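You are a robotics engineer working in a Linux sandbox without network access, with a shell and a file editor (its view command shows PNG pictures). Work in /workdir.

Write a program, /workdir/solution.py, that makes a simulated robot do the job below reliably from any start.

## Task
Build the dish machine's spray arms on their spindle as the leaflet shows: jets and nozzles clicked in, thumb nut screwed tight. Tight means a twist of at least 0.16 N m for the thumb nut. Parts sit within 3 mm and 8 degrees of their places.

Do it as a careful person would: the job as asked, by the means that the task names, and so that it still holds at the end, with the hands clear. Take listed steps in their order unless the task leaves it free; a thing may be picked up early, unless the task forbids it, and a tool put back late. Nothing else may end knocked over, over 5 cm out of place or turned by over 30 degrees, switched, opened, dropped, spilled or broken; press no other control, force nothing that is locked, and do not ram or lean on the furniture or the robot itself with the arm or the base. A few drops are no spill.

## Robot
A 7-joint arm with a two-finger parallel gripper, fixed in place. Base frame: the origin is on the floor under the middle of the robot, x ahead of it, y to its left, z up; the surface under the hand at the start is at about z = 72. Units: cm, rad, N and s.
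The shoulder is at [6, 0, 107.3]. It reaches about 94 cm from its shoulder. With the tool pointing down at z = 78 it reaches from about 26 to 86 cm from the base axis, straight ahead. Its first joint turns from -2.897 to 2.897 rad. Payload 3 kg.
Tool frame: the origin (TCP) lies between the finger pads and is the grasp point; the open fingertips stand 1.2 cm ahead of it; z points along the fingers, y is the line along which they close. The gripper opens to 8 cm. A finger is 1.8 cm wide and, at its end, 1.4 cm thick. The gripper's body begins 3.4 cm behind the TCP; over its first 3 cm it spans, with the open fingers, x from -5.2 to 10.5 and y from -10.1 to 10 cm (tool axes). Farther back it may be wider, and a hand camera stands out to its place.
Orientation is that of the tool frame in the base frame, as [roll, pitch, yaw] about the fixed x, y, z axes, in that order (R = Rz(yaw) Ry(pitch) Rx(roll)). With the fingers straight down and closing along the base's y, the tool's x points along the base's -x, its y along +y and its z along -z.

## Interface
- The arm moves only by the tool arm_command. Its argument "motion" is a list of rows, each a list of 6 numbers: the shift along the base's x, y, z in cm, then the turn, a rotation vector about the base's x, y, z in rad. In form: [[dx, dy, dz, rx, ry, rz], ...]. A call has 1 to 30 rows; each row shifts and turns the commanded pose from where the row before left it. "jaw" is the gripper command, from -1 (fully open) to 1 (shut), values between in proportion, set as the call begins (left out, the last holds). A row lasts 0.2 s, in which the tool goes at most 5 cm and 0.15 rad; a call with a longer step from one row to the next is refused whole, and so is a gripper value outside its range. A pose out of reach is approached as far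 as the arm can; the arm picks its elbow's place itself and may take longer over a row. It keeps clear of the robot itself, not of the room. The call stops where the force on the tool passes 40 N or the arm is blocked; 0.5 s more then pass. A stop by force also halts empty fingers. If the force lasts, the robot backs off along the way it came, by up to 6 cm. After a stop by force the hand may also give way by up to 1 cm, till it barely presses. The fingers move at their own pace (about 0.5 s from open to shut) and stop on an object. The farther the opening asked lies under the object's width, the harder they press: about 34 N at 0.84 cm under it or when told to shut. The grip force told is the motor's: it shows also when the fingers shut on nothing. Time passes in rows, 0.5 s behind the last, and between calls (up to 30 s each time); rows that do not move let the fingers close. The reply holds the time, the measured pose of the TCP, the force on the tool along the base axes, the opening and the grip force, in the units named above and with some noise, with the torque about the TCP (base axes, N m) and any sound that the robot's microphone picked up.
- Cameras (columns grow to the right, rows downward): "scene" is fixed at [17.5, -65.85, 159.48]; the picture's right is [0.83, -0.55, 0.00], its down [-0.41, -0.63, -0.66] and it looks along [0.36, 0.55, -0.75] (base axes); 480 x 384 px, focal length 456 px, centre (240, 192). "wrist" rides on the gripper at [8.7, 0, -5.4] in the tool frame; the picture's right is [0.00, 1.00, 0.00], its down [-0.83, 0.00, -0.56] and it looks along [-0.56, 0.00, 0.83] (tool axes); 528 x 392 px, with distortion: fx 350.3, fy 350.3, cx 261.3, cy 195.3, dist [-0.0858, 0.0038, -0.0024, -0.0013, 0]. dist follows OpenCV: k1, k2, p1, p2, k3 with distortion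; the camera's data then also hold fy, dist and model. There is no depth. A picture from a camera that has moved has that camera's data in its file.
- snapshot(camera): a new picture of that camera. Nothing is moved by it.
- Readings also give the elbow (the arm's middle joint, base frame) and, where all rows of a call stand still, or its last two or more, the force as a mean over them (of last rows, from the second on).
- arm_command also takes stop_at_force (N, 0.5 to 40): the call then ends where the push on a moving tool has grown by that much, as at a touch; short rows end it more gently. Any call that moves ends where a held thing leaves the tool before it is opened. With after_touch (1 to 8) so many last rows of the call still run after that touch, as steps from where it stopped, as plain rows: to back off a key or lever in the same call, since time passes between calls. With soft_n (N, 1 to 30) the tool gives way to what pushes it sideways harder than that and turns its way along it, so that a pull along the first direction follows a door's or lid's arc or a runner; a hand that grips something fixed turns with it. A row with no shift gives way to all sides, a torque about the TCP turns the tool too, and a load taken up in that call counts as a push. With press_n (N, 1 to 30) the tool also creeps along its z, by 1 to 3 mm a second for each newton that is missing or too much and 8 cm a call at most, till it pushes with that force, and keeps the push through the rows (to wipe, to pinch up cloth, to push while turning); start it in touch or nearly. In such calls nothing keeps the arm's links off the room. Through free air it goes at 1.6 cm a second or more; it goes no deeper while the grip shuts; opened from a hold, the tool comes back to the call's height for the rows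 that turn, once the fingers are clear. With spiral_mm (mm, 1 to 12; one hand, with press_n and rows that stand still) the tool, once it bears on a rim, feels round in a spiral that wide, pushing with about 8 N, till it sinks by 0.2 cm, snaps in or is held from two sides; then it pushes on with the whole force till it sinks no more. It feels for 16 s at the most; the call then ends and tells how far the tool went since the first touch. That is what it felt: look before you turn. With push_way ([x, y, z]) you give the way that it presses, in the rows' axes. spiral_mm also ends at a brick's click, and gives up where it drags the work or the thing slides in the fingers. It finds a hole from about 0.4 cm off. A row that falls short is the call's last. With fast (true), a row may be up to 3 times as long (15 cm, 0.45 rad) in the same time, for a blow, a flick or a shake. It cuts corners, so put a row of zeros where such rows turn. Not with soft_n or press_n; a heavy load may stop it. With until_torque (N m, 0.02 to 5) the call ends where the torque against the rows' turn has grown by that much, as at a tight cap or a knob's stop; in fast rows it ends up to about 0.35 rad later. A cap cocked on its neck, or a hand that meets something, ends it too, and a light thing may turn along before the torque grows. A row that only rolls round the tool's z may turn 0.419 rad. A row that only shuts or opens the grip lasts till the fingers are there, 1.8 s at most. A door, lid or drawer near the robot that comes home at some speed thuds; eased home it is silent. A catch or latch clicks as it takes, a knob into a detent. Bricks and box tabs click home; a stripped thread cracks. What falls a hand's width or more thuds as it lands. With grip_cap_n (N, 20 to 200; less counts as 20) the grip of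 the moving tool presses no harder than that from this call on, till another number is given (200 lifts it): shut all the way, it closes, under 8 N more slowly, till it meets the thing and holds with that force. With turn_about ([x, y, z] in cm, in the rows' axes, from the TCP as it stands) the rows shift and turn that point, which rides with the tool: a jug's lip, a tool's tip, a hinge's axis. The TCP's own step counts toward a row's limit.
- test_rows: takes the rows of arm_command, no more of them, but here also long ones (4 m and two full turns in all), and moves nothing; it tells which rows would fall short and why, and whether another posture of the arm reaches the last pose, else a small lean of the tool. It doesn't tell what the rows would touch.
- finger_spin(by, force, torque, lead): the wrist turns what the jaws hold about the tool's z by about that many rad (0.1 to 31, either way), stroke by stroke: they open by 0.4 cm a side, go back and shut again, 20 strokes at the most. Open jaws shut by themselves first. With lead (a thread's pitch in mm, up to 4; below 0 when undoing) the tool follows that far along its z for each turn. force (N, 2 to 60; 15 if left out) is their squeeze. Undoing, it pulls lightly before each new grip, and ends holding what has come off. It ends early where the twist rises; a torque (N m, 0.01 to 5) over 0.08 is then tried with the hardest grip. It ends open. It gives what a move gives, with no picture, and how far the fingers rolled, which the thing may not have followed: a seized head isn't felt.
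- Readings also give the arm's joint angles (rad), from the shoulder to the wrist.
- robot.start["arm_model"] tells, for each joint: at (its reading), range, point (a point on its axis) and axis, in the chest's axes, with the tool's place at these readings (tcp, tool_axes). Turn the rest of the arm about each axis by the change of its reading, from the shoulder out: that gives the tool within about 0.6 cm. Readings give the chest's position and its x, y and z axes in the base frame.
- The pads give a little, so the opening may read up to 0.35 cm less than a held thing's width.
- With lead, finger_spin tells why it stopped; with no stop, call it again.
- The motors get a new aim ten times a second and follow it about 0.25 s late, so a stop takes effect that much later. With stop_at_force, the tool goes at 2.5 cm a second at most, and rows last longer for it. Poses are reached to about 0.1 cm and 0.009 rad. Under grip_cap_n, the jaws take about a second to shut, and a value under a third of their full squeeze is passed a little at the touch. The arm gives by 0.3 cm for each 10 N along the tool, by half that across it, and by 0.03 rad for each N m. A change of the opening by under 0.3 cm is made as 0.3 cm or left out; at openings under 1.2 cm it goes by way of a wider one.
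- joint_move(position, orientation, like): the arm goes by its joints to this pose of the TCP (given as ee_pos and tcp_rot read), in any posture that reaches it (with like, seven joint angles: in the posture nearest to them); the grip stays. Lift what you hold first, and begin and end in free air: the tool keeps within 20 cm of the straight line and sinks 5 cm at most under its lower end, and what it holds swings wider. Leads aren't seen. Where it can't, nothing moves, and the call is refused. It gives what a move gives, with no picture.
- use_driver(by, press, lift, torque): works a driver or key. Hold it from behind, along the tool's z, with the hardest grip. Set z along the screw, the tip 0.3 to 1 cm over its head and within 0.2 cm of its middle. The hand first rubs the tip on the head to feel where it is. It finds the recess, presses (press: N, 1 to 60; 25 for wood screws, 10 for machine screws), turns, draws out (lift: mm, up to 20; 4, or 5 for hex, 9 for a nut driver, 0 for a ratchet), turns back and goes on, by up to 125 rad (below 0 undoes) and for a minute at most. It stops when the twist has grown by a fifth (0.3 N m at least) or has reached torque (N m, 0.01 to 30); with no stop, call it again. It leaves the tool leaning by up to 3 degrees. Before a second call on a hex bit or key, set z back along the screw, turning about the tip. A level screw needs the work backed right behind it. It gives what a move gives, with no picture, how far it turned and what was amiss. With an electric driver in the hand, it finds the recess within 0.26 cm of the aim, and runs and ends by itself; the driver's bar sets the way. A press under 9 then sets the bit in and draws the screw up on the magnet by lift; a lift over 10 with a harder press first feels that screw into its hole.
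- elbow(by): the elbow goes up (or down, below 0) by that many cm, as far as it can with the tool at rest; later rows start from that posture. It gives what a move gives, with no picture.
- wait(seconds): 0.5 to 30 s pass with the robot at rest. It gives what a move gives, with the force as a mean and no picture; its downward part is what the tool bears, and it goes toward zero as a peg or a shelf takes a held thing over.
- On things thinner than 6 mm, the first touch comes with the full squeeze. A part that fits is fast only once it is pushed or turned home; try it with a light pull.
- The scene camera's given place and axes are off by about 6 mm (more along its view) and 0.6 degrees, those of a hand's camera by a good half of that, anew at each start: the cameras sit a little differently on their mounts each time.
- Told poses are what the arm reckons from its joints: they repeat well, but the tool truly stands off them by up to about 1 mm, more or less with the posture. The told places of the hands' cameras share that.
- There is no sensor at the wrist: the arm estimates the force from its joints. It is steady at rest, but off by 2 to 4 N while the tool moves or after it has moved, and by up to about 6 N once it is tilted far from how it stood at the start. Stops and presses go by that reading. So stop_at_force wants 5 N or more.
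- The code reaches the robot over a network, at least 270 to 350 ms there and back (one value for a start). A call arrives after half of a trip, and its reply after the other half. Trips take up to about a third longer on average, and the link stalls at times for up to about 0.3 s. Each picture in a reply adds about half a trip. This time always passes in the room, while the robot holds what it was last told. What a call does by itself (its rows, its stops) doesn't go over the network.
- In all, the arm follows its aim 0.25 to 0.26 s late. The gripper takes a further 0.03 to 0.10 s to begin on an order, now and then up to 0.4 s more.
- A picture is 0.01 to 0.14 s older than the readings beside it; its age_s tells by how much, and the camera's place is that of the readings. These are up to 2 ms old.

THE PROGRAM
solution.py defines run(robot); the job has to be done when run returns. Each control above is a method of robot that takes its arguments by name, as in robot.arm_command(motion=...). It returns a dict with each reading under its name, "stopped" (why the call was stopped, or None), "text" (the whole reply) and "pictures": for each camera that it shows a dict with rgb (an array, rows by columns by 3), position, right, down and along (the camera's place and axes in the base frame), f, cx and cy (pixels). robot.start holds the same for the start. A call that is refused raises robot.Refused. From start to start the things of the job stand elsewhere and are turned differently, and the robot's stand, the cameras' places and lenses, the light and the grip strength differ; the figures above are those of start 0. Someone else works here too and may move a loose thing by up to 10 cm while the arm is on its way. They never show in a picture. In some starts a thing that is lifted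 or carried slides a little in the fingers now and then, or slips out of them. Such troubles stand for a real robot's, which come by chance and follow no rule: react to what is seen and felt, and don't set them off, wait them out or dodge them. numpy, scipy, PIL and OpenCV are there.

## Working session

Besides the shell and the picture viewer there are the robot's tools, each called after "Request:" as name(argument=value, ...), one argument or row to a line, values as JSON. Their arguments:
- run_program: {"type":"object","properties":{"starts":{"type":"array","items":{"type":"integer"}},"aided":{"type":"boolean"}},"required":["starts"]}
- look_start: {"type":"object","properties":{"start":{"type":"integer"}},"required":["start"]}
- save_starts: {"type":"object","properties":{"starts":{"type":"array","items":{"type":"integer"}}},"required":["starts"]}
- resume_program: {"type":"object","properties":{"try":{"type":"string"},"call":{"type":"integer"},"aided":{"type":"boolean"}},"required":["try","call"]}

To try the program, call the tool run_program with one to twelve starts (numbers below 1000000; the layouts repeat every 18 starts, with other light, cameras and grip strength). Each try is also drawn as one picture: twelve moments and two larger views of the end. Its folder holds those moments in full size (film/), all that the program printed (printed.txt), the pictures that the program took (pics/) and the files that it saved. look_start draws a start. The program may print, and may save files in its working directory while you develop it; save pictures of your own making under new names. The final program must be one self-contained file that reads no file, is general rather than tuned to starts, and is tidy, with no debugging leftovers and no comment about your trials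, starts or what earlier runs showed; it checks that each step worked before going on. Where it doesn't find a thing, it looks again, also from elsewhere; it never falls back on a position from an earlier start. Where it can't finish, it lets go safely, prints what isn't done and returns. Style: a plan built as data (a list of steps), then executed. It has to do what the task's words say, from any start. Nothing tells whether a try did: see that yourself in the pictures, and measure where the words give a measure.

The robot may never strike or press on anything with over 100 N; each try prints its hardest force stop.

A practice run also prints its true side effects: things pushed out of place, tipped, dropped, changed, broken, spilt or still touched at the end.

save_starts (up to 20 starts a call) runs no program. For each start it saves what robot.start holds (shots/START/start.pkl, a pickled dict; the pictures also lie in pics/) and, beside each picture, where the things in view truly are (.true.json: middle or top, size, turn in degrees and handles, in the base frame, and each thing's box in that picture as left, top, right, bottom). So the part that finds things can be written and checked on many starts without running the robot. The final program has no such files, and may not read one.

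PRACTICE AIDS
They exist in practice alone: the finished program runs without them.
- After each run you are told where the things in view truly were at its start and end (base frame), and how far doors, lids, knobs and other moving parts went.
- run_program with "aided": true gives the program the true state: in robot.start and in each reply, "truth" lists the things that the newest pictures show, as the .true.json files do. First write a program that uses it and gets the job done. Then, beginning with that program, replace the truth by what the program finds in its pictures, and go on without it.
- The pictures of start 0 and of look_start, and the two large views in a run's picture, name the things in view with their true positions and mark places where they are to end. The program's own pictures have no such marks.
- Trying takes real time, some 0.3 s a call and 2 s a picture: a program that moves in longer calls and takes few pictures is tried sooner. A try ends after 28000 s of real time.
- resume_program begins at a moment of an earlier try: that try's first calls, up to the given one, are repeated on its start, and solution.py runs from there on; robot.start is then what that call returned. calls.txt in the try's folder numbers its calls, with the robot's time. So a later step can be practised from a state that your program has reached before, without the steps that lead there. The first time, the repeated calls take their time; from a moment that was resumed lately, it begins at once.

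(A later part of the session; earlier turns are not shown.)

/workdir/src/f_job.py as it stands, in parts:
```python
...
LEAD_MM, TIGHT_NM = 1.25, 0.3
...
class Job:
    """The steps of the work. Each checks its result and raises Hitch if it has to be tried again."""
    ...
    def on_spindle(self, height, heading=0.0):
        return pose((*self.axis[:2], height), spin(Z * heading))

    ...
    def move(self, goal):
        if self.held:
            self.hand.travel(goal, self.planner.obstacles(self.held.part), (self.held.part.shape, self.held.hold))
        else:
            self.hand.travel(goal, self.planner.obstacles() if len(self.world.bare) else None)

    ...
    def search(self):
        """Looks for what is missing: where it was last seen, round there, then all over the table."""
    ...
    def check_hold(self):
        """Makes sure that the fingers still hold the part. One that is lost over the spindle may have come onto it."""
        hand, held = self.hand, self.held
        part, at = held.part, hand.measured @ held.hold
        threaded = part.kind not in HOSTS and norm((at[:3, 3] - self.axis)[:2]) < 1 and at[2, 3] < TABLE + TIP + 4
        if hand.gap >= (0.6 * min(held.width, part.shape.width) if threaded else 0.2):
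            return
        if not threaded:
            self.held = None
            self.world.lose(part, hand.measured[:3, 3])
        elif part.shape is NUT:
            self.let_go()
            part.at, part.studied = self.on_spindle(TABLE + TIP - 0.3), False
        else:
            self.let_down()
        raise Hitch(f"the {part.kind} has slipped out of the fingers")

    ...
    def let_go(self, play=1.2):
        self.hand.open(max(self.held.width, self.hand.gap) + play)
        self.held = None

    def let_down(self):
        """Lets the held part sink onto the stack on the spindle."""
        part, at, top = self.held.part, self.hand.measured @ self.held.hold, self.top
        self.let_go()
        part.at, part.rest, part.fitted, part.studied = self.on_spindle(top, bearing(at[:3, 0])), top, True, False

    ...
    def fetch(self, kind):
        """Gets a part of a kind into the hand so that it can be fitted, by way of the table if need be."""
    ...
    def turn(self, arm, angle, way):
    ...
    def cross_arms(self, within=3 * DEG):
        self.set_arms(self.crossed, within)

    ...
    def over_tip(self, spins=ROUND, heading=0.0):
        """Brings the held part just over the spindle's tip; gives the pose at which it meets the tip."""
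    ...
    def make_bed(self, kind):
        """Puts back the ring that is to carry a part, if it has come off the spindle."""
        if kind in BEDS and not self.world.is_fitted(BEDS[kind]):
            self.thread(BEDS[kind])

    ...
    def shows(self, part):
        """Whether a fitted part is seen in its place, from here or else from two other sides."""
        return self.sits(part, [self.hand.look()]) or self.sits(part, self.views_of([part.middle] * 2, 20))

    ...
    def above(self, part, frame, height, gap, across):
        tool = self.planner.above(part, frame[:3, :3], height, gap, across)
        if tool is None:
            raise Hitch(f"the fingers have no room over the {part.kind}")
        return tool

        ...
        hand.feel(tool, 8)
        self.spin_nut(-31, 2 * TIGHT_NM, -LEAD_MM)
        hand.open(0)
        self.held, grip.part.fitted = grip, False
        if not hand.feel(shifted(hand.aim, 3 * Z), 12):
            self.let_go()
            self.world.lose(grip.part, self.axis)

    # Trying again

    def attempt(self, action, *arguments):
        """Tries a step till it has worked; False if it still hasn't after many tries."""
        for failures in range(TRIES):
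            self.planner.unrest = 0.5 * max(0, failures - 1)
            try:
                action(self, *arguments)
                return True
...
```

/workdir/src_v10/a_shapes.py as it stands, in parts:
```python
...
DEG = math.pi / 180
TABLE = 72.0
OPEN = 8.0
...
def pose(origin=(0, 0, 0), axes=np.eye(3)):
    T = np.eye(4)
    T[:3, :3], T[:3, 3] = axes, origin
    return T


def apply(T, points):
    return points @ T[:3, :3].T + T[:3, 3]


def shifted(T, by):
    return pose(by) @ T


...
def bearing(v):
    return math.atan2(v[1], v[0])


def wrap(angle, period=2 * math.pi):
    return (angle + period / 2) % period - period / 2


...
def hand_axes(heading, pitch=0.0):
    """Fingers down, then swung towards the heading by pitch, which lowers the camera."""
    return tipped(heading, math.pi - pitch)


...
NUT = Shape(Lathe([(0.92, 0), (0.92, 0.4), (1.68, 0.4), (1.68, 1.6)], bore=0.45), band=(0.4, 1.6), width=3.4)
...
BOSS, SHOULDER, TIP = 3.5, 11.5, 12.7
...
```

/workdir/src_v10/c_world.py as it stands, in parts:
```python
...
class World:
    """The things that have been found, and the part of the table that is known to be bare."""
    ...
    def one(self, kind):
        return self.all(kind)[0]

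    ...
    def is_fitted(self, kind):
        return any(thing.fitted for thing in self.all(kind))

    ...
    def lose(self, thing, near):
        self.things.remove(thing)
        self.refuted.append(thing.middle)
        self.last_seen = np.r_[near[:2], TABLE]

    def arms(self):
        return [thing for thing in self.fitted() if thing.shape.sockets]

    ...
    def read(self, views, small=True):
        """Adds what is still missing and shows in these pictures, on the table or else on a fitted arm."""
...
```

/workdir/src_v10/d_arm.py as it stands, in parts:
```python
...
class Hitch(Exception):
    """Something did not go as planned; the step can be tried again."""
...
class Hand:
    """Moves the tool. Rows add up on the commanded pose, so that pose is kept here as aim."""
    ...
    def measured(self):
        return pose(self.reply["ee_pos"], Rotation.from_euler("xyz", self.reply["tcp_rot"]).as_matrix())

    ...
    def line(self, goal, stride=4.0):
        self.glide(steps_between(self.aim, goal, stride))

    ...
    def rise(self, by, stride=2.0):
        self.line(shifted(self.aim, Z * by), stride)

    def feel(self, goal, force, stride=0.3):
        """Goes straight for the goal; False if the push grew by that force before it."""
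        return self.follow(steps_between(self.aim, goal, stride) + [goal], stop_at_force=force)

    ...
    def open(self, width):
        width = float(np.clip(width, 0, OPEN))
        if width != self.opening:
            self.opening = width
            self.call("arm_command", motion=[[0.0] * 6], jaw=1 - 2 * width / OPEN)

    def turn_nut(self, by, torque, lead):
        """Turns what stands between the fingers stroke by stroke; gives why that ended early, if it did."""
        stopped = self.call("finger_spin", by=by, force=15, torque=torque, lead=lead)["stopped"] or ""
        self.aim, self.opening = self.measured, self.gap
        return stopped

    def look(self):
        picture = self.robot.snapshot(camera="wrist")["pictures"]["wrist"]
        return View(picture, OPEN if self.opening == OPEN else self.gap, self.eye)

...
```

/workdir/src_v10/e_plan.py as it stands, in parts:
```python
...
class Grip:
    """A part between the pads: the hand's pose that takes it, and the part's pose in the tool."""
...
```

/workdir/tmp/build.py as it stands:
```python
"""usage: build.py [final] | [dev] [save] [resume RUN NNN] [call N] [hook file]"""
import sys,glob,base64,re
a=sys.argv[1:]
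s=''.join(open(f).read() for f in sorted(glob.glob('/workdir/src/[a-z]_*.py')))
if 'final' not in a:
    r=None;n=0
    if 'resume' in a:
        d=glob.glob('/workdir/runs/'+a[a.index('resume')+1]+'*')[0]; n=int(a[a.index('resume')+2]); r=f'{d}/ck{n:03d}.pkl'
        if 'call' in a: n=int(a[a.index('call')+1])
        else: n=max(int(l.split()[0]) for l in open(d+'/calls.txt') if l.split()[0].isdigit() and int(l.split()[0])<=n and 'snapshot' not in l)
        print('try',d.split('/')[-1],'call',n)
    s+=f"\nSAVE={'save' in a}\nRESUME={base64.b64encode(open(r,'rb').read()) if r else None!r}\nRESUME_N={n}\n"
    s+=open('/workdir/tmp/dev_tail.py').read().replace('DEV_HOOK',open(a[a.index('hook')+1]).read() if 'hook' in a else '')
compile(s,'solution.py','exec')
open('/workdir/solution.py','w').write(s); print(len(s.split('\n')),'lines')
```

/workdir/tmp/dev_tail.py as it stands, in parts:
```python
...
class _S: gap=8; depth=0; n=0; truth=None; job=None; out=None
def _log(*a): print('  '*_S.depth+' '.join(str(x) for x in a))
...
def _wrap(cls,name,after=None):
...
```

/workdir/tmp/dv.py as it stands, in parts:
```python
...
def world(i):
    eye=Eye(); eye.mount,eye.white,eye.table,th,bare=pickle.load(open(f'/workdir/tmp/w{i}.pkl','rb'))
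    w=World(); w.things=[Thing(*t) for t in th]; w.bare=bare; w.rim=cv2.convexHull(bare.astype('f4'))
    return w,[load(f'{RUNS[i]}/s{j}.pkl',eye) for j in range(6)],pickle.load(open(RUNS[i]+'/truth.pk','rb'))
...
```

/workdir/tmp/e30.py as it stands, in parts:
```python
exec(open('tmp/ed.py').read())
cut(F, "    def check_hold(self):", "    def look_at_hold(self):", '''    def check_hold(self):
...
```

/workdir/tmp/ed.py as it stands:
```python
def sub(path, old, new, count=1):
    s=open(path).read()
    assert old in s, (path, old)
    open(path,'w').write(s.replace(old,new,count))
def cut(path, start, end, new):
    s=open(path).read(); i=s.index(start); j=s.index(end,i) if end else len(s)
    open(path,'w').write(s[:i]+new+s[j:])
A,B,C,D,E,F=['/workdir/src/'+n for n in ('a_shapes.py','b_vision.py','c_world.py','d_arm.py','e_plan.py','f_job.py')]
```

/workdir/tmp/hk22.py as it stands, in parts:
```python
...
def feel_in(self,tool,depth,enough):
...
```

```bash
cd /workdir && for d in runs/*/; do if [ -f $d/log.txt ]; then python - "$d" <<'EOF'
import sys,re
L=open(sys.argv[1]+'log.txt').read().split('\n')
out=[]
for i,l in enumerate(L):
    if 'finger {' in l:
        p=re.search(r'p=\[(.*?)\]',l).group(1).split(',')
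        if not out:
            for k in range(i,0,-1):
                if 'look_at_hold' in L[k]:
                    out.append(re.search(r'o=\[.*?\]',L[k]).group(0)); break
            for k in range(i,0,-1):
                if '= over_tip' in L[k]:
                    out.append(re.search(r'\[.*?\] head=\S+',L[k]).group(0)); break
            q=re.search(r'p=\[(.*?)\]',L[i-1])
            out.append('z0'+(q.group(1).split(',')[2] if q else '?'))
        r=re.search(r'rolled: (\S+)',l)
        out.append(f"| {p[2]} r{r.group(1) if r else '?'} g{re.search(r'gap=(\S+)',l).group(1)}")
if out: print(sys.argv[1][5:-1],*out)
EOF
fi; done
```

```text
017_start21 o=[-0.09 -0.    1.3 ] [ 61.54 -16.11  86.01] head=89 z0 85.61 |  85.23 r19.897', g5.15 |  85.02 r15.708', g5.18 |  84.95 r1.955', g5.06
032_start187 o=[-0.01 -0.01  1.41] [ 42.85 -51.17  86.11] head=-135 z0 85.69 |  85.42 r16.581', g5.18 |  85.06 r15.708', g5.18 |  85.01 r5.428', g5.18
032_start188 o=[-0.   -0.01  1.42] [66.5  -0.92 86.12] head=-53 z0 85.74 |  85.41 r17.104', g5.18 |  85.14 r15.708', g5.18 |  85.12 r4.538', g5.18
035_start198 o=[ 0.02 -0.01  1.35] [66.5  -6.06 86.06] head=127 z0 85.69 |  85.42 r20.42', g5.15 |  85.21 r15.708', g5.17 |  85.17 r1.518', g5.08
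035_start202 o=[ 0.09 -0.    1.42] [61.61 -6.14 86.12] head=11 z0 85.7 |  85.32 r18.326', g5.07 |  85.08 r15.708', g5.07 |  85.05 r3.63', g5.07
036_start199 o=[-0.03  0.01  1.56] [ 39.24 -54.79  86.26] head=90 z0 85.81 |  85.46 r20.595', g5.17 |  85.21 r15.708', g5.16 |  85.19 r1.518', g5.07
036_start203 o=[0.06 0.   1.95] [ 66.46 -16.14  86.65] head=-29 z0 86.19 |  85.93 r17.802', g5.18 |  85.6 r15.708', g5.07 |  85.53 r4.102', g5.07
036_start204 o=[ 0.02 -0.01  1.34] [54.83 46.27 86.04] head=-8 z0 85.65 |  85.33 r16.93', g5.07 |  85.0 r15.708', g5.07 |  84.98 r4.992', g5.1
036_start207 o=[ 0.09 -0.01  1.24] [51.33 49.98 85.95] head=6 z0 85.55 |  85.31 r17.104', g5.08 |  85.01 r15.708', g5.08 |  84.91 r4.555', g5.08
037_start208 o=[-0.04 -0.    1.36] [58.3  42.78 86.06] head=-38 z0 85.65 |  85.41 r16.581', g5.08 |  85.02 r15.708', g5.08 |  84.88 r4.992', g5.08
037_start209 o=[-0.02  0.    1.34] [76.48 -6.13 86.04] head=82 z0 85.68 |  85.28 r19.373', g5.08 |  85.01 r15.708', g5.08 |  84.9 r2.356', g5.08
037_start213 o=[-0.06 -0.    1.43] [66.59 -5.98 86.13] head=172 z0 85.73 |  85.41 r21.118', g5.08 |  85.05 r15.708', g5.08 |  85.04 r0.541', g5.08
037_start215 o=[-0.    0.    1.55] [51.17 49.74 86.25] head=-37 z0 85.7 |  85.47 r16.406', g5.08 |  85.11 r15.708', g5.08 |  84.94 r5.428', g5.08
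038_start210 o=[-0.04 -0.01  1.39] [66.41 14.   86.09] head=22 z0 85.69 |  85.39 r18.151', g5.07 |  85.1 r15.708', g5.07 |  84.99 r3.648', g5.07
039_start200 o=[-0.05  0.    1.42] [ 66.55 -11.04  86.12] head=149 z0 85.69 |  85.31 r20.769', g5.08 |  85.13 r15.708', g5.08 |  85.13 r3.334', g5.05
039_start201 o=[ 0.03 -0.    1.58] [ 61.68 -15.96  86.28] head=-8 z0 85.95 |  85.59 r18.151', g5.07 |  85.3 r15.708', g5.07 |  85.27 r3.648', g5.07
039_start214 o=[ 0.04 -0.01  1.33] [ 71.54 -16.03  86.03] head=149 z0 85.63 |  85.25 r20.769', g5.18 |  84.98 r15.708', g5.17 |  85.05 r4.224', g5.18
040_start205 o=[ 0.03 -0.01  1.42] [ 42.89 -51.12  86.12] head=60 z0 85.71 |  85.16 r19.897', g5.07 |  84.76 r15.708', g5.07 |  84.65 r1.937', g5.07
040_start206 o=[ 0.02 -0.01  1.46] [66.51 -0.83 86.16] head=-38 z0 85.69 |  85.45 r17.453', g5.08 |  85.19 r15.708', g5.08 |  85.14 r4.363', g5.08
040_start212 o=[-0.   0.   1.5] [61.44 -6.02 86.2 ] head=156 z0 85.68 |  85.45 r20.944', g5.08 |  85.24 r15.708', g5.08 |  85.29 r0.733', g5.08
041_start211 o=[-0.04 -0.    1.3 ] [51.25 49.85 86.  ] head=-1 z0 85.63 |  85.42 r17.104', g5.18 |  85.2 r15.708', g5.08 |  85.2 r4.992', g5.08
042_start300 o=[-0.05 -0.01  1.41] [66.63 13.99 86.11] head=-173 z0 85.7 |  85.34 r21.118', g5.16 |  85.11 r15.708', g5.16 |  85.14 r4.119', g5.02
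042_start301 o=[-0.01 -0.    1.38] [51.29 49.8  86.09] head=-166 z0 85.63 |  85.21 r20.42', g5.15 |  84.91 r15.708', g5.15 |  84.91 r1.518', g5.18
042_start302 o=[ 0.04 -0.01  1.38] [61.45 -5.95 86.08] head=157 z0 85.72 |  85.15 r20.944', g5.18 |  84.72 r15.708', g5.14 |  84.69 r3.578', g5.18
042_start304 o=[-0.06 -0.01  1.32] [ 71.62 -16.05  86.02] head=150 z0 85.66 |  85.31 r20.769', g5.15 |  85.01 r15.708', g5.18 |  84.98 r2.496', g5.01
042_start305 o=[-0.02 -0.    1.36] [51.23 49.93 86.06] head=60 z0 85.79 |  85.35 r18.151', g5.07 |  84.99 r15.708', g5.07 |  84.95 r3.648', g5.07
042_start306 o=[-0.03  0.    1.37] [66.56 -5.97 86.07] head=165 z0 85.65 |  85.36 r20.944', g5.16 |  85.09 r15.708', g5.16 |  85.07 r0.716', g5.17
042_start307 o=[ 0.01 -0.    1.45] [ 39.14 -54.84  86.15] head=60 z0 85.76 |  85.65 r20.071', g5.17 |  85.56 r15.708', g5.1 |  85.53 r1.937', g5.06
042_start308 o=[ 0.05 -0.01  1.39] [ 66.55 -10.93  86.09] head=74 z0 85.66 |  85.39 r19.548', g5.17 |  85.18 r15.708', g5.08 |  85.19 r2.356', g5.08
043_start303 o=[ 0.   -0.    1.67] [66.43 -5.84 86.37] head=165 z0 86.2 |  86.1 r20.944', g5.15 |  85.93 r15.708', g5.05 |  85.91 r6.353', g4.96
044_start309 o=[ 0.08 -0.    1.41] [ 61.52 -16.04  86.11] head=-83 z0 85.67 |  85.34 r16.93', g5.07 |  85.15 r15.708', g5.07 |  85.08 r4.992', g5.07
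044_start310 o=[0.   0.   1.66] [61.47 -6.   86.36] head=-75 z0 85.95 |  85.69 r16.93', g5.07 |  85.36 r15.708', g5.07 |  85.25 r4.992', g5.07
044_start311 o=[0.04 0.   1.76] [ 66.49 -15.97  86.46] head=-68 z0 86.12 |  85.97 r17.104', g5.18 |  85.76 r15.708', g5.07 |  85.77 r4.992', g5.04
044_start312 o=[0.06 0.   1.37] [54.85 46.19 86.07] head=-158 z0 85.64 |  85.16 r20.595', g5.08 |  84.83 r15.708', g5.08 |  84.75 r1.117', g5.05
044_start313 o=[-0.02 -0.    1.34] [ 42.79 -51.25  86.04] head=-121 z0 85.57 |  85.23 r16.755', g5.07 |  84.99 r15.708', g5.07 |  84.88 r4.992', g5.07
044_start314 o=[0.04 0.   1.33] [66.44 -1.07 86.03] head=-68 z0 85.71 |  85.31 r16.93', g5.08 |  84.93 r15.708', g5.08 |  84.84 r4.992', g5.08
044_start315 o=[0.12 0.   1.61] [51.42 49.92 86.3 ] head=15 z0 85.83 |  85.55 r17.279', g5.08 |  85.25 r15.708', g5.08 |  85.21 r4.538', g5.08
044_start316 o=[-0.01 -0.    1.93] [58.4  42.76 86.63] head=-158 z0 86.21 |  85.91 r20.769', g5.08 |  85.58 r15.708', g5.08 |  85.68 r4.363', g5.0
044_start317 o=[-0.04 -0.    1.37] [76.57 -6.05 86.07] head=-75 z0 85.7 |  85.41 r16.581', g5.06 |  85.24 r15.708', g5.06 |  85.22 r4.992', g5.06
061_start445 o=[-0.03 -0.    1.42] [51.23 49.88 86.13] head=-30 z0 85.71 |  85.47 r16.581', g5.07 |  85.42 r15.708', g5.07 |  85.38 r5.445', g5.07
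062_start441 o=[0.02 0.01 1.61] [51.33 49.86 86.31] head=12 z0 85.87 |  85.66 r17.279', g5.07 |  85.33 r15.708', g5.07 |  85.25 r4.555', g5.07
062_start447 o=[-0.08  0.    1.39] [66.52 -6.1  86.09] head=120 z0 85.69 |  85.38 r20.246', g5.06 |  85.14 r15.708', g5.06 |  85.17 r1.518', g5.06
062_start448 o=[ 0.03 -0.    1.35] [ 71.47 -16.1   86.05] head=164 z0 85.61 |  85.22 r20.944', g5.07 |  84.99 r15.708', g5.07 |  84.94 r0.733', g5.07
066_start454 o=[-0.01  0.    1.75] [61.47 -6.04 86.45] head=-53 z0 86.0 |  86.39 r17.279', g5.05 |  86.35 r10.472', g5.05 |  86.37 r11.851', g5.03
067_start454 o=[ 0.09 -0.01  1.35] [61.48 -6.13 86.05] head=-76 z0 85.59 |  85.98 r16.93', g5.07 |  86.35 r15.708', g5.05 |  86.39 r10.629', g0.0 |  86.44 r0.0', g0.0
```

```bash
cd /workdir && cat > solution.py <<'EOF'
def run(robot):
    s = robot.start
    print(s["ee_pos"], s["contact_force"], s["finger_gap"])
    for k in range(7):
        r = robot.finger_spin(by=3.0 if k < 4 else 8, force=15, torque=0.3, lead=1.25)
        print(r["time"], r["ee_pos"], r["tcp_rot"], r["contact_force"], r["finger_gap"], r["stopped"], [l for l in r["text"].splitlines() if l.startswith(("fingers", "strokes", "heard"))], [t["centre"] for t in robot.snapshot(camera="wrist").get("truth", []) if "nut" in t["name"]])
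EOF
```

```text
(no output)
```

Request:
resume_program(
  try="066_start454",
  call=614,
  aided=true,
)

```text
start 454: the program ran to its end; ended at 1408 s after 14 calls; force stops 0; side effects: none; picture: runs/068_start454/film.png
truly, at the start (base frame, cm): arm bearing middle [56.8, 21.1, 74.4], turned 101.0 degrees; wash arm middle [68.5, 20.0, 73.2], turned -90.0 degrees; arm spacer middle [51.5, -5.0, 73.1], turned 7.0 degrees; rinse arm middle [69.6, -42.7, 73.0], turned -102.0 degrees; thrust washer middle [60.2, -38.3, 74.8], turned -88.0 degrees; red jet middle [76.0, 14.8, 73.0], turned 166.0 degrees; blue jet middle [42.1, 11.6, 73.0], turned -48.0 degrees; blue jet middle [44.4, 24.8, 73.0], turned -64.0 degrees; red jet middle [77.0, -6.1, 73.0], turned 13.0 degrees; rinse nozzle middle [50.5, 3.1, 72.7], turned 129.0 degrees; rinse nozzle middle [65.3, -5.7, 73.3], turned 131.0 degrees; rinse nozzle middle [48.6, -41.1, 72.7], turned 179.0 degrees; rinse nozzle middle [50.5, -24.8, 72.7], turned 164.0 degrees; thumb nut middle [52.0, -32.1, 74.7], turned 40.0 degrees; jet rack middle [58.5, 18.1, 73.2], turned -90.0 degrees
truly, at the end (base frame, cm): wash arm middle [61.4, -6.0, 77.7], turned -90.0 degrees; arm spacer middle [61.5, -5.9, 80.0], turned 64.0 degrees; rinse arm middle [61.5, -5.9, 82.1], turned 2.0 degrees; thrust washer middle [40.3, -40.9, 72.2], turned -49.0 degrees; red jet middle [61.3, -18.5, 78.6], turned -29.0 degrees; blue jet middle [61.5, 0.5, 78.6], turned 169.0 degrees; blue jet middle [61.4, -12.5, 78.6], turned 180.0 degrees; red jet middle [61.5, 6.5, 78.6], turned 160.0 degrees; rinse nozzle middle [67.0, -5.7, 82.9], turned 74.0 degrees; rinse nozzle middle [56.0, -6.2, 82.8], turned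 -40.0 degrees; rinse nozzle middle [72.5, -5.5, 83.0], turned -30.0 degrees; rinse nozzle middle [50.5, -6.4, 82.9], turned 144.0 degrees; thumb nut middle [52.0, -32.1, 74.7], turned 40.0 degrees; jet rack middle [58.5, 18.1, 73.2], turned -90.0 degrees; spray arm leaflet middle [91.8, -4.7, 85.3], turned -91.0 degrees; nozzle rack middle [57.3, -34.3, 73.3], turned -88.0 degrees
[61.42, -6.0, 87.23] [0.9, -0.1, 2.0] 0.0
1389.6 [61.42, -6.0, 87.24] [3.138, 0.011, 2.227] [1.0, 0.1, 2.0] 0.0 the jaws are shut, and hold nothing ['fingers rolled: 0.0', 'strokes: 0'] [[52.0, -32.1, 74.7]]
1392.6 [61.42, -6.0, 87.24] [3.138, 0.011, 2.227] [0.8, 0.0, 2.0] 0.0 the jaws are shut, and hold nothing ['fingers rolled: 0.0', 'strokes: 0'] [[52.0, -32.1, 74.7]]
1395.5 [61.42, -6.0, 87.24] [3.138, 0.011, 2.227] [0.8, 0.0, 1.9] 0.0 the jaws are shut, and hold nothing ['fingers rolled: 0.0', 'strokes: 0'] [[52.0, -32.1, 74.7]]
1398.3 [61.42, -6.0, 87.24] [3.138, 0.011, 2.227] [0.7, 0.0, 2.0] 0.0 the jaws are shut, and hold nothing ['fingers rolled: 0.0', 'strokes: 0'] [[52.0, -32.1, 74.7]]
1401.2 [61.42, -6.0, 87.24] [3.138, 0.011, 2.227] [0.8, -0.1, 1.9] 0.0 the jaws are shut, and hold nothing ['fingers rolled: 0.0', 'strokes: 0'] [[52.0, -32.1, 74.7]]
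1404.0 [61.42, -6.0, 87.24] [3.138, 0.011, 2.227] [0.9, -0.1, 2.0] 0.0 the jaws are shut, and hold nothing ['fingers rolled: 0.0', 'strokes: 0'] [[52.0, -32.1, 74.7]]
1406.8 [61.42, -6.0, 87.24] [3.138, 0.011, 2.227] [0.9, -0.1, 2.0] 0.0 the jaws are shut, and hold nothing ['fingers rolled: 0.0', 'strokes: 0'] [[52.0, -32.1, 74.7]]
```

```bash
cd /workdir && cat > tmp/hk23.py <<'EOF'
def screw(self):
    hand=self.hand
    grip=self.fetch('nut'); tool=self.over_tip()
    self.feel_in(tool,0.9,0.15)
    for k in range(5):
        stop=hand.turn_nut(31,TIGHT_NM,LEAD_MM)
        hand.look(); _log('Hitch: EXP',hand.measured[:3,3],hand.reply['contact_force'],[t['centre'] for t in _S.truth if 'nut' in t['name']],stop[:30])
        if stop: break
    self.held=None; hand.rise(5)
Job.screw=screw
PLAN=PLAN[:2]+[PLAN[-2]]
EOF
python tmp/build.py dev hook tmp/hk23.py
```

```text
2633 lines
```

Request:
run_program(
  starts=[454,307],
  aided=true,
)

```text
start 454: the program ran to its end; ended at 328 s after 48 calls; force stops 0; side effects: none; picture: runs/069_start454/film.png
truly, at the start (base frame, cm): arm bearing middle [56.8, 21.1, 74.4], turned 101.0 degrees; wash arm middle [68.5, 20.0, 73.2], turned -90.0 degrees; arm spacer middle [51.5, -5.0, 73.1], turned 7.0 degrees; rinse arm middle [69.6, -42.7, 73.0], turned -102.0 degrees; thrust washer middle [60.2, -38.3, 74.8], turned -88.0 degrees; red jet middle [76.0, 14.8, 73.0], turned 166.0 degrees; blue jet middle [42.1, 11.6, 73.0], turned -48.0 degrees; blue jet middle [44.4, 24.8, 73.0], turned -64.0 degrees; red jet middle [77.0, -6.1, 73.0], turned 13.0 degrees; rinse nozzle middle [50.5, 3.1, 72.7], turned 129.0 degrees; rinse nozzle middle [65.3, -5.7, 73.3], turned 131.0 degrees; rinse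 nozzle middle [48.6, -41.1, 72.7], turned 179.0 degrees; rinse nozzle middle [50.5, -24.8, 72.7], turned 164.0 degrees; thumb nut middle [52.0, -32.1, 74.7], turned 40.0 degrees; jet rack middle [58.5, 18.1, 73.2], turned -90.0 degrees
truly, at the end (base frame, cm): arm bearing middle [56.8, 21.1, 74.4], turned 101.0 degrees; wash arm middle [68.5, 20.0, 73.2], turned -90.0 degrees; arm spacer middle [51.5, -5.0, 73.1], turned 7.0 degrees; rinse arm middle [69.6, -42.7, 73.0], turned -102.0 degrees; thrust washer middle [60.2, -38.3, 74.8], turned -88.0 degrees; red jet middle [76.0, 14.8, 73.0], turned 166.0 degrees; blue jet middle [42.1, 11.6, 73.0], turned -48.0 degrees; blue jet middle [44.4, 24.8, 73.0], turned -64.0 degrees; red jet middle [77.0, -6.1, 73.0], turned 13.0 degrees; rinse nozzle middle [50.5, 3.1, 72.7], turned 129.0 degrees; rinse nozzle middle [65.3, -5.7, 73.3], turned 131.0 degrees; rinse nozzle middle [48.6, -41.1, 72.7], turned 179.0 degrees; rinse nozzle middle [50.5, -24.8, 72.7], turned 164.0 degrees; thumb nut middle [61.5, -6.0, 84.4], turned 83.0 degrees; jet rack middle [58.5, 18.1, 73.2], turned -90.0 degrees; spray arm leaflet middle [91.8, -4.7, 85.3], turned -91.0 degrees
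Hitch: EXP [61.53 -5.99 86.22] [-0.4, 1.8, -0.4] [[61.5, -6.0, 84.8]] 
Hitch: EXP [61.55 -6.01 86.35] [-0.2, 1.3, 2.2] [[61.5, -6.0, 84.5]] 
Hitch: EXP [61.15 -5.99 86.26] [-0.3, 1.2, -1.3] [[61.5, -6.0, 84.4]] the twist at the wrist rose to
The spray arms are built.

start 307: the program ran to its end; ended at 290 s after 50 calls; force stops 0; side effects: none; picture: runs/069_start307/film.png
truly, at the start (base frame, cm): arm bearing middle [44.2, -31.8, 74.4], turned -48.0 degrees; wash arm middle [64.1, -45.9, 73.2], turned 59.0 degrees; arm spacer middle [34.9, -40.8, 73.1], turned 50.0 degrees; rinse arm middle [29.8, -79.0, 73.0], turned -108.0 degrees; thrust washer middle [17.3, -63.5, 74.8], turned -127.0 degrees; red jet middle [61.9, -30.4, 73.0], turned 113.0 degrees; blue jet middle [28.7, -41.4, 73.0], turned 79.0 degrees; blue jet middle [38.8, -43.2, 73.0], turned 39.0 degrees; red jet middle [43.3, -50.0, 73.0], turned 47.0 degrees; rinse nozzle middle [41.3, -57.7, 73.3], turned 116.0 degrees; rinse nozzle middle [44.7, -61.6, 72.7], turned -147.0 degrees; rinse nozzle middle [7.0, -77.5, 72.7], turned 15.0 degrees; rinse nozzle middle [31.8, -61.4, 72.7], turned 10.0 degrees; thumb nut middle [34.6, -51.2, 72.9], turned 12.0 degrees; nozzle rack middle [17.4, -58.6, 73.3], turned -127.0 degrees
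truly, at the end (base frame, cm): arm bearing middle [44.2, -31.8, 74.4], turned -48.0 degrees; wash arm middle [64.1, -45.9, 73.2], turned 59.0 degrees; arm spacer middle [34.9, -40.8, 73.1], turned 50.0 degrees; rinse arm middle [29.8, -79.0, 73.0], turned -108.0 degrees; thrust washer middle [17.3, -63.5, 74.8], turned -127.0 degrees; red jet middle [61.9, -30.4, 73.0], turned 113.0 degrees; blue jet middle [28.7, -41.4, 73.0], turned 79.0 degrees; blue jet middle [38.8, -43.2, 73.0], turned 39.0 degrees; red jet middle [43.3, -50.0, 73.0], turned 47.0 degrees; rinse nozzle middle [41.3, -57.7, 73.3], turned 116.0 degrees; rinse nozzle middle [44.7, -61.6, 72.7], turned -147.0 degrees; rinse nozzle middle [31.8, -61.4, 72.7], turned 10.0 degrees; thumb nut middle [39.3, -54.8, 84.4], turned 18.0 degrees; nozzle rack middle [17.4, -58.6, 73.3], turned -127.0 degrees; spray arm leaflet middle [57.4, -78.9, 85.3], turned -136.0 degrees; jet rack middle [47.0, -26.7, 73.2], turned -122.0 degrees
Hitch: EXP [ 39.16 -54.84  86.03] [0.0, 1.4, 0.5] [[39.3, -54.8, 84.8]] 
Hitch: EXP [ 39.25 -54.85  85.96] [-0.4, 0.0, 1.1] [[39.3, -54.8, 84.4]] 
Hitch: EXP [ 39.18 -54.85  85.92] [1.2, 0.5, -0.2] [[39.3, -54.8, 84.4]] the twist at the wrist rose to
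The spray arms are built.
```

```bash
cd /workdir && grep -n "def threading" -A16 src/e_plan.py; grep -n "def above" -A16 src/e_plan.py; grep -n "def best" -A28 src/e_plan.py; grep -n "def fitting_cost" -A18 src/e_plan.py;  grep -n "def hand_axes" -A6 src/*.py; grep -n "def aligned" -A10 src/*.py; grep -h "finger {" runs/*/log.txt | sed 's/.*M=\[[^]]*\]//; s/\[.fingers.*//' | sort | uniq -c
```

```text
246:    def threading(self, held, seat, spins=ROUND):
247-        """The best pose of the hand that holds a part at a seat on the spindle; None if there is none."""
248-        obstacles = self.obstacles(held.part)
249-        tools = [seat @ pose(axes=spin(Z * turn)) @ inv(held.hold) for turn in spins]
250-
251-        def check(index):
252-            if obstacles.load(held.part.shape, shifted(tools[index] @ held.hold, 1.5 * Z)) < 0:
253-                return None
254-            return self.crowding(obstacles, tools[index], held.width + 0.8, (0, 2, 5), -0.5)
255-        found = self.best(obstacles, tools, np.zeros(len(tools)), check, 48)
256-        return found and tools[found[1]]
257-
258-    def plugging(self, held, arm, reach, extra=(), spins=ROUND):
259-        """The best pose of the hand that holds a part in a socket, as (cost, pose); None if there is none."""
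260-        obstacles = self.obstacles(held.part, extra=extra)
261-        below = self.obstacles(held.part, arm, *self.world.riders(arm), extra=extra)
262-        tools = [mouth(arm, reach) @ pose(axes=spin(Z * turn)) @ inv(held.hold) for turn in spins]
280:    def above(self, part, axes, height, gap, across):
281-        """The best pose of the hand over a part, along these axes and with its fingers closing across; or None."""
282-        obstacles = self.obstacles(part)
283-        tools = [pose(apply(part.at, height * Z), axes @ hand_axes(turn)) for turn in ROUND[::2]]
284-        found = self.best(obstacles, tools, [3 * norm(np.cross(tool[:3, 1], across)) for tool in tools],
285-                          lambda index: self.crowding(obstacles, tools[index], gap, (0, 2, 5), -0.3))
286-        return found and tools[found[1]]
287-
288-    def reaches(self, arm, reach, extra=()):
289-        """What it costs to fill a socket with a part that is held as usual."""
290-        found = self.plugging(Grip(None, None, USUAL_HOLD, JET.width), arm, reach, extra, ROUND[::2])
291-        return found[0] if found else np.inf
292-
293-    def working_arms(self):
294-        """The two arms as they will stand on the spindle, turned so that all their sockets are in reach."""
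295-        axis, options = self.world.one("spindle").at[:3, 3], []
296-        for slant in (45, -45, 30, -30, 60, -60):
160:    def best(self, obstacles, tools, costs, check, enough=6):
161-        """The cheapest of the poses that the arm reaches and can rise from, as (cost, index); None if there is none.
162-
163-        check(index) gives a further cost, or None to rule a pose out.
164-        """
165-        if not len(tools):
166-            return None
167-        chain = self.hand.chain
168-        joints, strain = chain.postures(tools, self.hand.joints)
169-        strain[chain.approach(pose(5 * Z) @ np.array(tools), joints, 8, margin=0.08)[1] > 0.003] = np.inf
170-        costs = np.array(costs) + 0.5 * strain + 0.08 * norm(joints - self.hand.joints, axis=1)
171-        costs += self.unrest * self.dice.random(len(costs))
172-        found, forearms = [], chain.forearms(joints)
173-        for index in np.argsort(costs)[:np.isfinite(costs).sum()]:
174-            if len(found) >= enough or (found and costs[index] > min(found)[0]):
175-                break
176-            room = obstacles.forearm(forearms[index])
177-            extra = check(index) if room > 1.2 else None
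178-            if extra is not None:
179-                found.append((costs[index] + extra + 4 * ramp(room, 5, 1) ** 2, index))
180-        return min(found, default=None)
181-
182-    @staticmethod
183-    def crowding(obstacles, tool, gap, lifts=(0, 2, 5, 10), spare=0.12):
184-        """A cost for little room round the hand at a pose and above it; None for too little."""
185-        body, fingers = 99, 99
186-        for lift in lifts:
187-            body = min(body, obstacles.body(shifted(tool, Z * lift)))
188-            fingers = min(fingers, obstacles.fingers(shifted(tool, Z * lift), gap, with_table=False))
87:def fitting_cost(shape, local, offsets=np.zeros((1, 3)), lenient=0.0):
88-    """How ill a hold suits the fitting of a part, for each offset of the part in the pads."""
89-    pitch, up = hand_pitch(local), local[:3, 2]
90-    proud = (PAD_MIDDLE - local[:3, 3] - offsets) @ up - PAD_HALF * abs(up).sum() + lenient
91-    off = max(0, abs(pitch) - lenient / 2)
92-    if shape in (JET, NOZZLE):
93-        cost = 3 * min(abs(pitch - SIDEWAYS) - lenient / 2, off)
94-        return np.where((proud > 0.1) & (cost < 0.7) & (pitch > FLATTEST - lenient), cost, np.inf)
95-    if shape is NUT:
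96-        centred = abs(local[0, 3] + offsets[:, 0]) < 0.04 + lenient
97-        return np.where((proud > 0) & centred & (off < 4 * DEG), 8 * off, np.inf)
98-    if shape.sockets:
99-        return np.where((proud > 0.3 - 4 * lenient) & (off < 31 * DEG), off + 2 * abs(local[1, 0]), np.inf)
100-    cost = min(abs(pitch - SIDEWAYS) + 0.3, off) if -92 * DEG - lenient < pitch < 31 * DEG + lenient else np.inf
101-    return np.where(proud > 0.08 - lenient, cost, np.inf)
102-
103-
104-def aligned(tool, hold, seat):
105-    """The tool's pose changed just enough to stand a held part on a seat."""
src/a_shapes.py:83:def hand_axes(heading, pitch=0.0):
src/a_shapes.py-84-    """Fingers down, then swung towards the heading by pitch, which lowers the camera."""
src/a_shapes.py-85-    return tipped(heading, math.pi - pitch)
src/a_shapes.py-86-
src/a_shapes.py-87-
src/a_shapes.py-88-# ------------------------------------------------------------------ shapes
src/a_shapes.py-89-
src/e_plan.py:104:def aligned(tool, hold, seat):
src/e_plan.py-105-    """The tool's pose changed just enough to stand a held part on a seat."""
src/e_plan.py-106-    part = tool @ hold
src/e_plan.py-107-    hinge = np.cross(part[:3, 2], seat[:3, 2])
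src/e_plan.py-108-    turn = unit(hinge) * math.atan2(norm(hinge), part[:3, 2] @ seat[:3, 2])
src/e_plan.py-109-    return nudged(tool, np.r_[seat[:3, 3] - part[:3, 3], turn], part[:3, 3])
src/e_plan.py-110-
src/e_plan.py-111-
src/e_plan.py-112-def hovering(tool, up=1.9):
src/e_plan.py-113-    """The hand's pose drawn back from a socket so far that the camera sees the socket over the fingers."""
src/e_plan.py-114-    return shifted(tool, up * Z - (2.4 + 1.2 * up) * unit(tool[:3, 2] * (1, 1, 0)))
     94   
      1  the grip shut on nothing 
      1  the jaws are shut, and hold nothing 
     46  the twist at the wrist rose to the torque asked for 
```

```bash
cd /workdir && cat > tmp/e31.py <<'EOF'
exec(open('tmp/ed.py').read())
sub(F, '''        if not threaded:
            self.held = None
            self.world.lose(part, hand.measured[:3, 3])
        elif part.shape is NUT:
            self.let_go()
            part.at, part.studied = self.on_spindle(TABLE + TIP - 0.3), False
        else:
            self.let_down()
''', '''        if threaded:
            self.let_down()
        else:
            self.held = None
            self.world.lose(part, hand.measured[:3, 3])
''')
cut(F, "    def screw(self):", "    # Trying again", '''    def screw(self):
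        """Starts the nut on the thread, unless it stands there already, and turns it tight."""
        if not self.world.is_fitted("nut"):
            self.start_nut()
        nut = self.world.one("nut")
        tight = "torque asked" in self.spin_nut(nut, 1.65, TIGHT_NM, LEAD_MM)
        self.hand.rise(4)
        self.hand.open(OPEN)
        if not (tight and self.shows(nut)):
            self.unscrew(nut)
            raise Hitch("the nut did not run down tight")

    def start_nut(self):
        """Fetches the nut, sets it on the spindle's tip and gives it its first turn."""
        hand = self.hand
        self.make_bed("nut")
        for _ in range(2):
            if abs(wrap(self.crossed - [arm.heading for arm in self.world.arms()], math.pi)).max() > 5 * DEG:
                self.cross_arms()
            self.fetch("nut")
        tool = self.over_tip()
        if not self.feel_in(tool, 0.9, 0.15):
            hand.line(shifted(tool, 1.5 * Z))
            self.misses += 2
            raise Hitch("the nut caught on the spindle's tip")
        hand.turn_nut(2 * math.pi, TIGHT_NM, LEAD_MM)
        self.let_down()
        hand.rise(3)

    def spin_nut(self, nut, height, torque, lead):
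        """Turns the nut, with the hand at this height over the washer, till something stops that; gives the reason.

        The hand may creep along the spindle as it turns, so it is set round the nut anew after every few strokes.
        """
        hand, opening = self.hand, NUT.width + 1.6
        self.move(shifted(self.above(nut, nut.at, height, opening, hand.aim[:3, 1]), 3 * Z))
        for _ in range(8):
            hand.open(opening)
            hand.feel(pose(apply(nut.at, height * Z), hand_axes(bearing(np.cross(hand.aim[:3, 1], Z)))), 8)
            hand.open(0)
            if abs(hand.gap - NUT.width) > 0.45:
                hand.open(opening)
                nut.at, nut.fitted = self.on_spindle(TABLE + TIP - 0.4), False
                raise Hitch("the fingers do not find the nut on the spindle")
            stopped = hand.turn_nut(math.copysign(13, lead), torque, lead)
            if stopped:
                return stopped
        return ""

    def unscrew(self, nut):
        """Takes a nut that has not run down properly off the spindle again."""
        hand = self.hand
        self.spin_nut(nut, 2.2, 2 * TIGHT_NM, -LEAD_MM)
        hand.open(0)
        self.held = Grip(nut, hand.aim, inv(hand.measured) @ self.on_spindle(TABLE + TIP - 0.4), NUT.width)
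        nut.fitted = False
        if not hand.feel(shifted(hand.aim, 3 * Z), 12):
            self.let_down()

''')
EOF
python tmp/e31.py && python tmp/build.py final && python tmp/undef.py | grep -v "unused local"
cat > tmp/hk23.py <<'EOF'
for _n in ('confirm','let_down','start_nut'): _wrap(Job,_n)
_wrap(Job,'spin_nut',lambda s,r,*a:r)
Job.make_bed=lambda s,k:None
Job.top=property(lambda s:TABLE+SHOULDER)
Job.crossed=property(lambda s:np.zeros(1))
_arms=World.arms
def start_nut(self):
    hand=self.hand
    self.fetch('nut'); tool=self.over_tip()
    if MODE=='drop' and not getattr(_S,'dropped',0):
        _S.dropped=1; _log('TEST: letting go')
        hand.feel(shifted(tool,0.3*Z),8,0.2); hand.open(4.4); hand.rise(2.0); hand.open(0); self.check_hold()
    self.feel_in(tool,0.9,0.15)
    hand.turn_nut(2*math.pi,TIGHT_NM,LEAD_MM); self.let_down(); hand.rise(3)
Job.start_nut=start_nut
_tn=Hand.turn_nut
def turn_nut(self,*a):
    r=_tn(self,*a); self.look(); _log('EXP',self.measured[:3,3],[(t['centre'],t['tilt']) for t in _S.truth if 'nut' in t['name']],r); return r
Hand.turn_nut=turn_nut
def again(self):
    _log('TEST: again'); self.screw()
def undo(self):
    _log('TEST: undo'); self.unscrew(self.world.one('nut'))
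def drop(self):
    global MODE
    _log('TEST: undo+drop'); self.unscrew(self.world.one('nut')); MODE='drop'
Job.again=again; Job.undo=undo; Job.drop=drop; MODE=''
PLAN=PLAN[:2]+[PLAN[-2],('again',again),('undo',undo),PLAN[-2],('drop',drop),PLAN[-2]]
EOF
python tmp/build.py dev hook tmp/hk23.py
```

```text
2493 lines
undefined self top
undefined part top
unused globals {'run'}
unused methods []
long lines []
2666 lines
```

Request:
run_program(
  starts=[454,205],
  aided=true,
)

```text
start 454: the program ran to its end; ended at 1138 s after 170 calls; force stops 1, the hardest at 40 N; side effects: none; picture: runs/070_start454/film.png
truly, at the start (base frame, cm): arm bearing middle [56.8, 21.1, 74.4], turned 101.0 degrees; wash arm middle [68.5, 20.0, 73.2], turned -90.0 degrees; arm spacer middle [51.5, -5.0, 73.1], turned 7.0 degrees; rinse arm middle [69.6, -42.7, 73.0], turned -102.0 degrees; thrust washer middle [60.2, -38.3, 74.8], turned -88.0 degrees; red jet middle [76.0, 14.8, 73.0], turned 166.0 degrees; blue jet middle [42.1, 11.6, 73.0], turned -48.0 degrees; blue jet middle [44.4, 24.8, 73.0], turned -64.0 degrees; red jet middle [77.0, -6.1, 73.0], turned 13.0 degrees; rinse nozzle middle [50.5, 3.1, 72.7], turned 129.0 degrees; rinse nozzle middle [65.3, -5.7, 73.3], turned 131.0 degrees; rinse nozzle middle [48.6, -41.1, 72.7], turned 179.0 degrees; rinse nozzle middle [50.5, -24.8, 72.7], turned 164.0 degrees; thumb nut middle [52.0, -32.1, 74.7], turned 40.0 degrees; jet rack middle [58.5, 18.1, 73.2], turned -90.0 degrees
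truly, at the end (base frame, cm): arm bearing middle [56.8, 21.1, 74.4], turned 101.0 degrees; wash arm middle [68.5, 20.0, 73.2], turned -90.0 degrees; arm spacer middle [51.5, -5.0, 73.1], turned 7.0 degrees; rinse arm middle [69.6, -42.7, 73.0], turned -102.0 degrees; thrust washer middle [60.2, -38.3, 74.8], turned -88.0 degrees; red jet middle [76.0, 14.8, 73.0], turned 166.0 degrees; blue jet middle [42.1, 11.6, 73.0], turned -48.0 degrees; blue jet middle [44.4, 24.8, 73.0], turned -64.0 degrees; red jet middle [77.0, -6.1, 73.0], turned 13.0 degrees; rinse nozzle middle [50.5, 3.1, 72.7], turned 129.0 degrees; rinse nozzle middle [65.3, -5.7, 73.3], turned 131.0 degrees; rinse nozzle middle [48.6, -41.1, 72.7], turned 179.0 degrees; rinse nozzle middle [50.5, -24.8, 72.7], turned 164.0 degrees; thumb nut middle [61.5, -6.0, 84.4], turned 127.0 degrees; jet rack middle [58.5, 18.1, 73.2], turned -90.0 degrees; spray arm leaflet middle [91.8, -4.7, 85.3], turned -91.0 degrees
Hitch: the nut has slipped out of the fingers
The spray arms are built.

start 205: the program ran to its end; ended at 1490 s after 193 calls; force stops 0; side effects: none; picture: runs/070_start205/film.png
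truly, at the start (base frame, cm): arm bearing middle [73.6, -39.5, 72.5], turned -56.0 degrees; wash arm middle [65.3, -36.8, 73.2], turned -135.0 degrees; arm spacer middle [39.9, -44.4, 73.1], turned -114.0 degrees; rinse arm middle [29.5, -74.6, 73.0], turned -137.0 degrees; thrust washer middle [20.6, -72.0, 74.8], turned -137.0 degrees; red jet middle [50.2, -53.7, 73.0], turned 90.0 degrees; blue jet middle [37.6, -36.3, 73.0], turned 66.0 degrees; blue jet middle [32.7, -38.7, 73.0], turned -130.0 degrees; red jet middle [56.6, -18.1, 73.0], turned -69.0 degrees; rinse nozzle middle [21.7, -48.9, 72.7], turned 32.0 degrees; rinse nozzle middle [32.3, -51.7, 72.7], turned 39.0 degrees; rinse nozzle middle [15.7, -54.7, 72.7], turned 142.0 degrees; rinse nozzle middle [8.4, -62.3, 72.7], turned 47.0 degrees; thumb nut middle [35.1, -59.6, 72.8], turned -121.0 degrees; jet rack middle [58.3, -30.1, 73.2], turned -135.0 degrees
truly, at the end (base frame, cm): wash arm middle [65.3, -36.8, 73.2], turned -135.0 degrees; arm spacer middle [39.9, -44.4, 73.1], turned -114.0 degrees; rinse arm middle [29.5, -74.6, 73.0], turned -137.0 degrees; thrust washer middle [20.6, -72.0, 74.8], turned -137.0 degrees; red jet middle [50.2, -53.7, 73.0], turned 90.0 degrees; blue jet middle [37.6, -36.3, 73.0], turned 66.0 degrees; blue jet middle [32.7, -38.7, 73.0], turned -130.0 degrees; red jet middle [56.6, -18.1, 73.0], turned -69.0 degrees; rinse nozzle middle [21.7, -48.9, 72.7], turned 32.0 degrees; rinse nozzle middle [32.3, -51.7, 72.7], turned 39.0 degrees; rinse nozzle middle [15.7, -54.7, 72.7], turned 142.0 degrees; rinse nozzle middle [8.4, -62.3, 72.7], turned 47.0 degrees; thumb nut middle [42.8, -51.3, 84.4], turned 180.0 degrees; spray arm leaflet middle [65.5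, -67.2, 85.3], turned -136.0 degrees; jet rack middle [58.3, -30.1, 73.2], turned -135.0 degrees; nozzle rack middle [21.6, -67.2, 73.3], turned -137.0 degrees
The spray arms are built.
```

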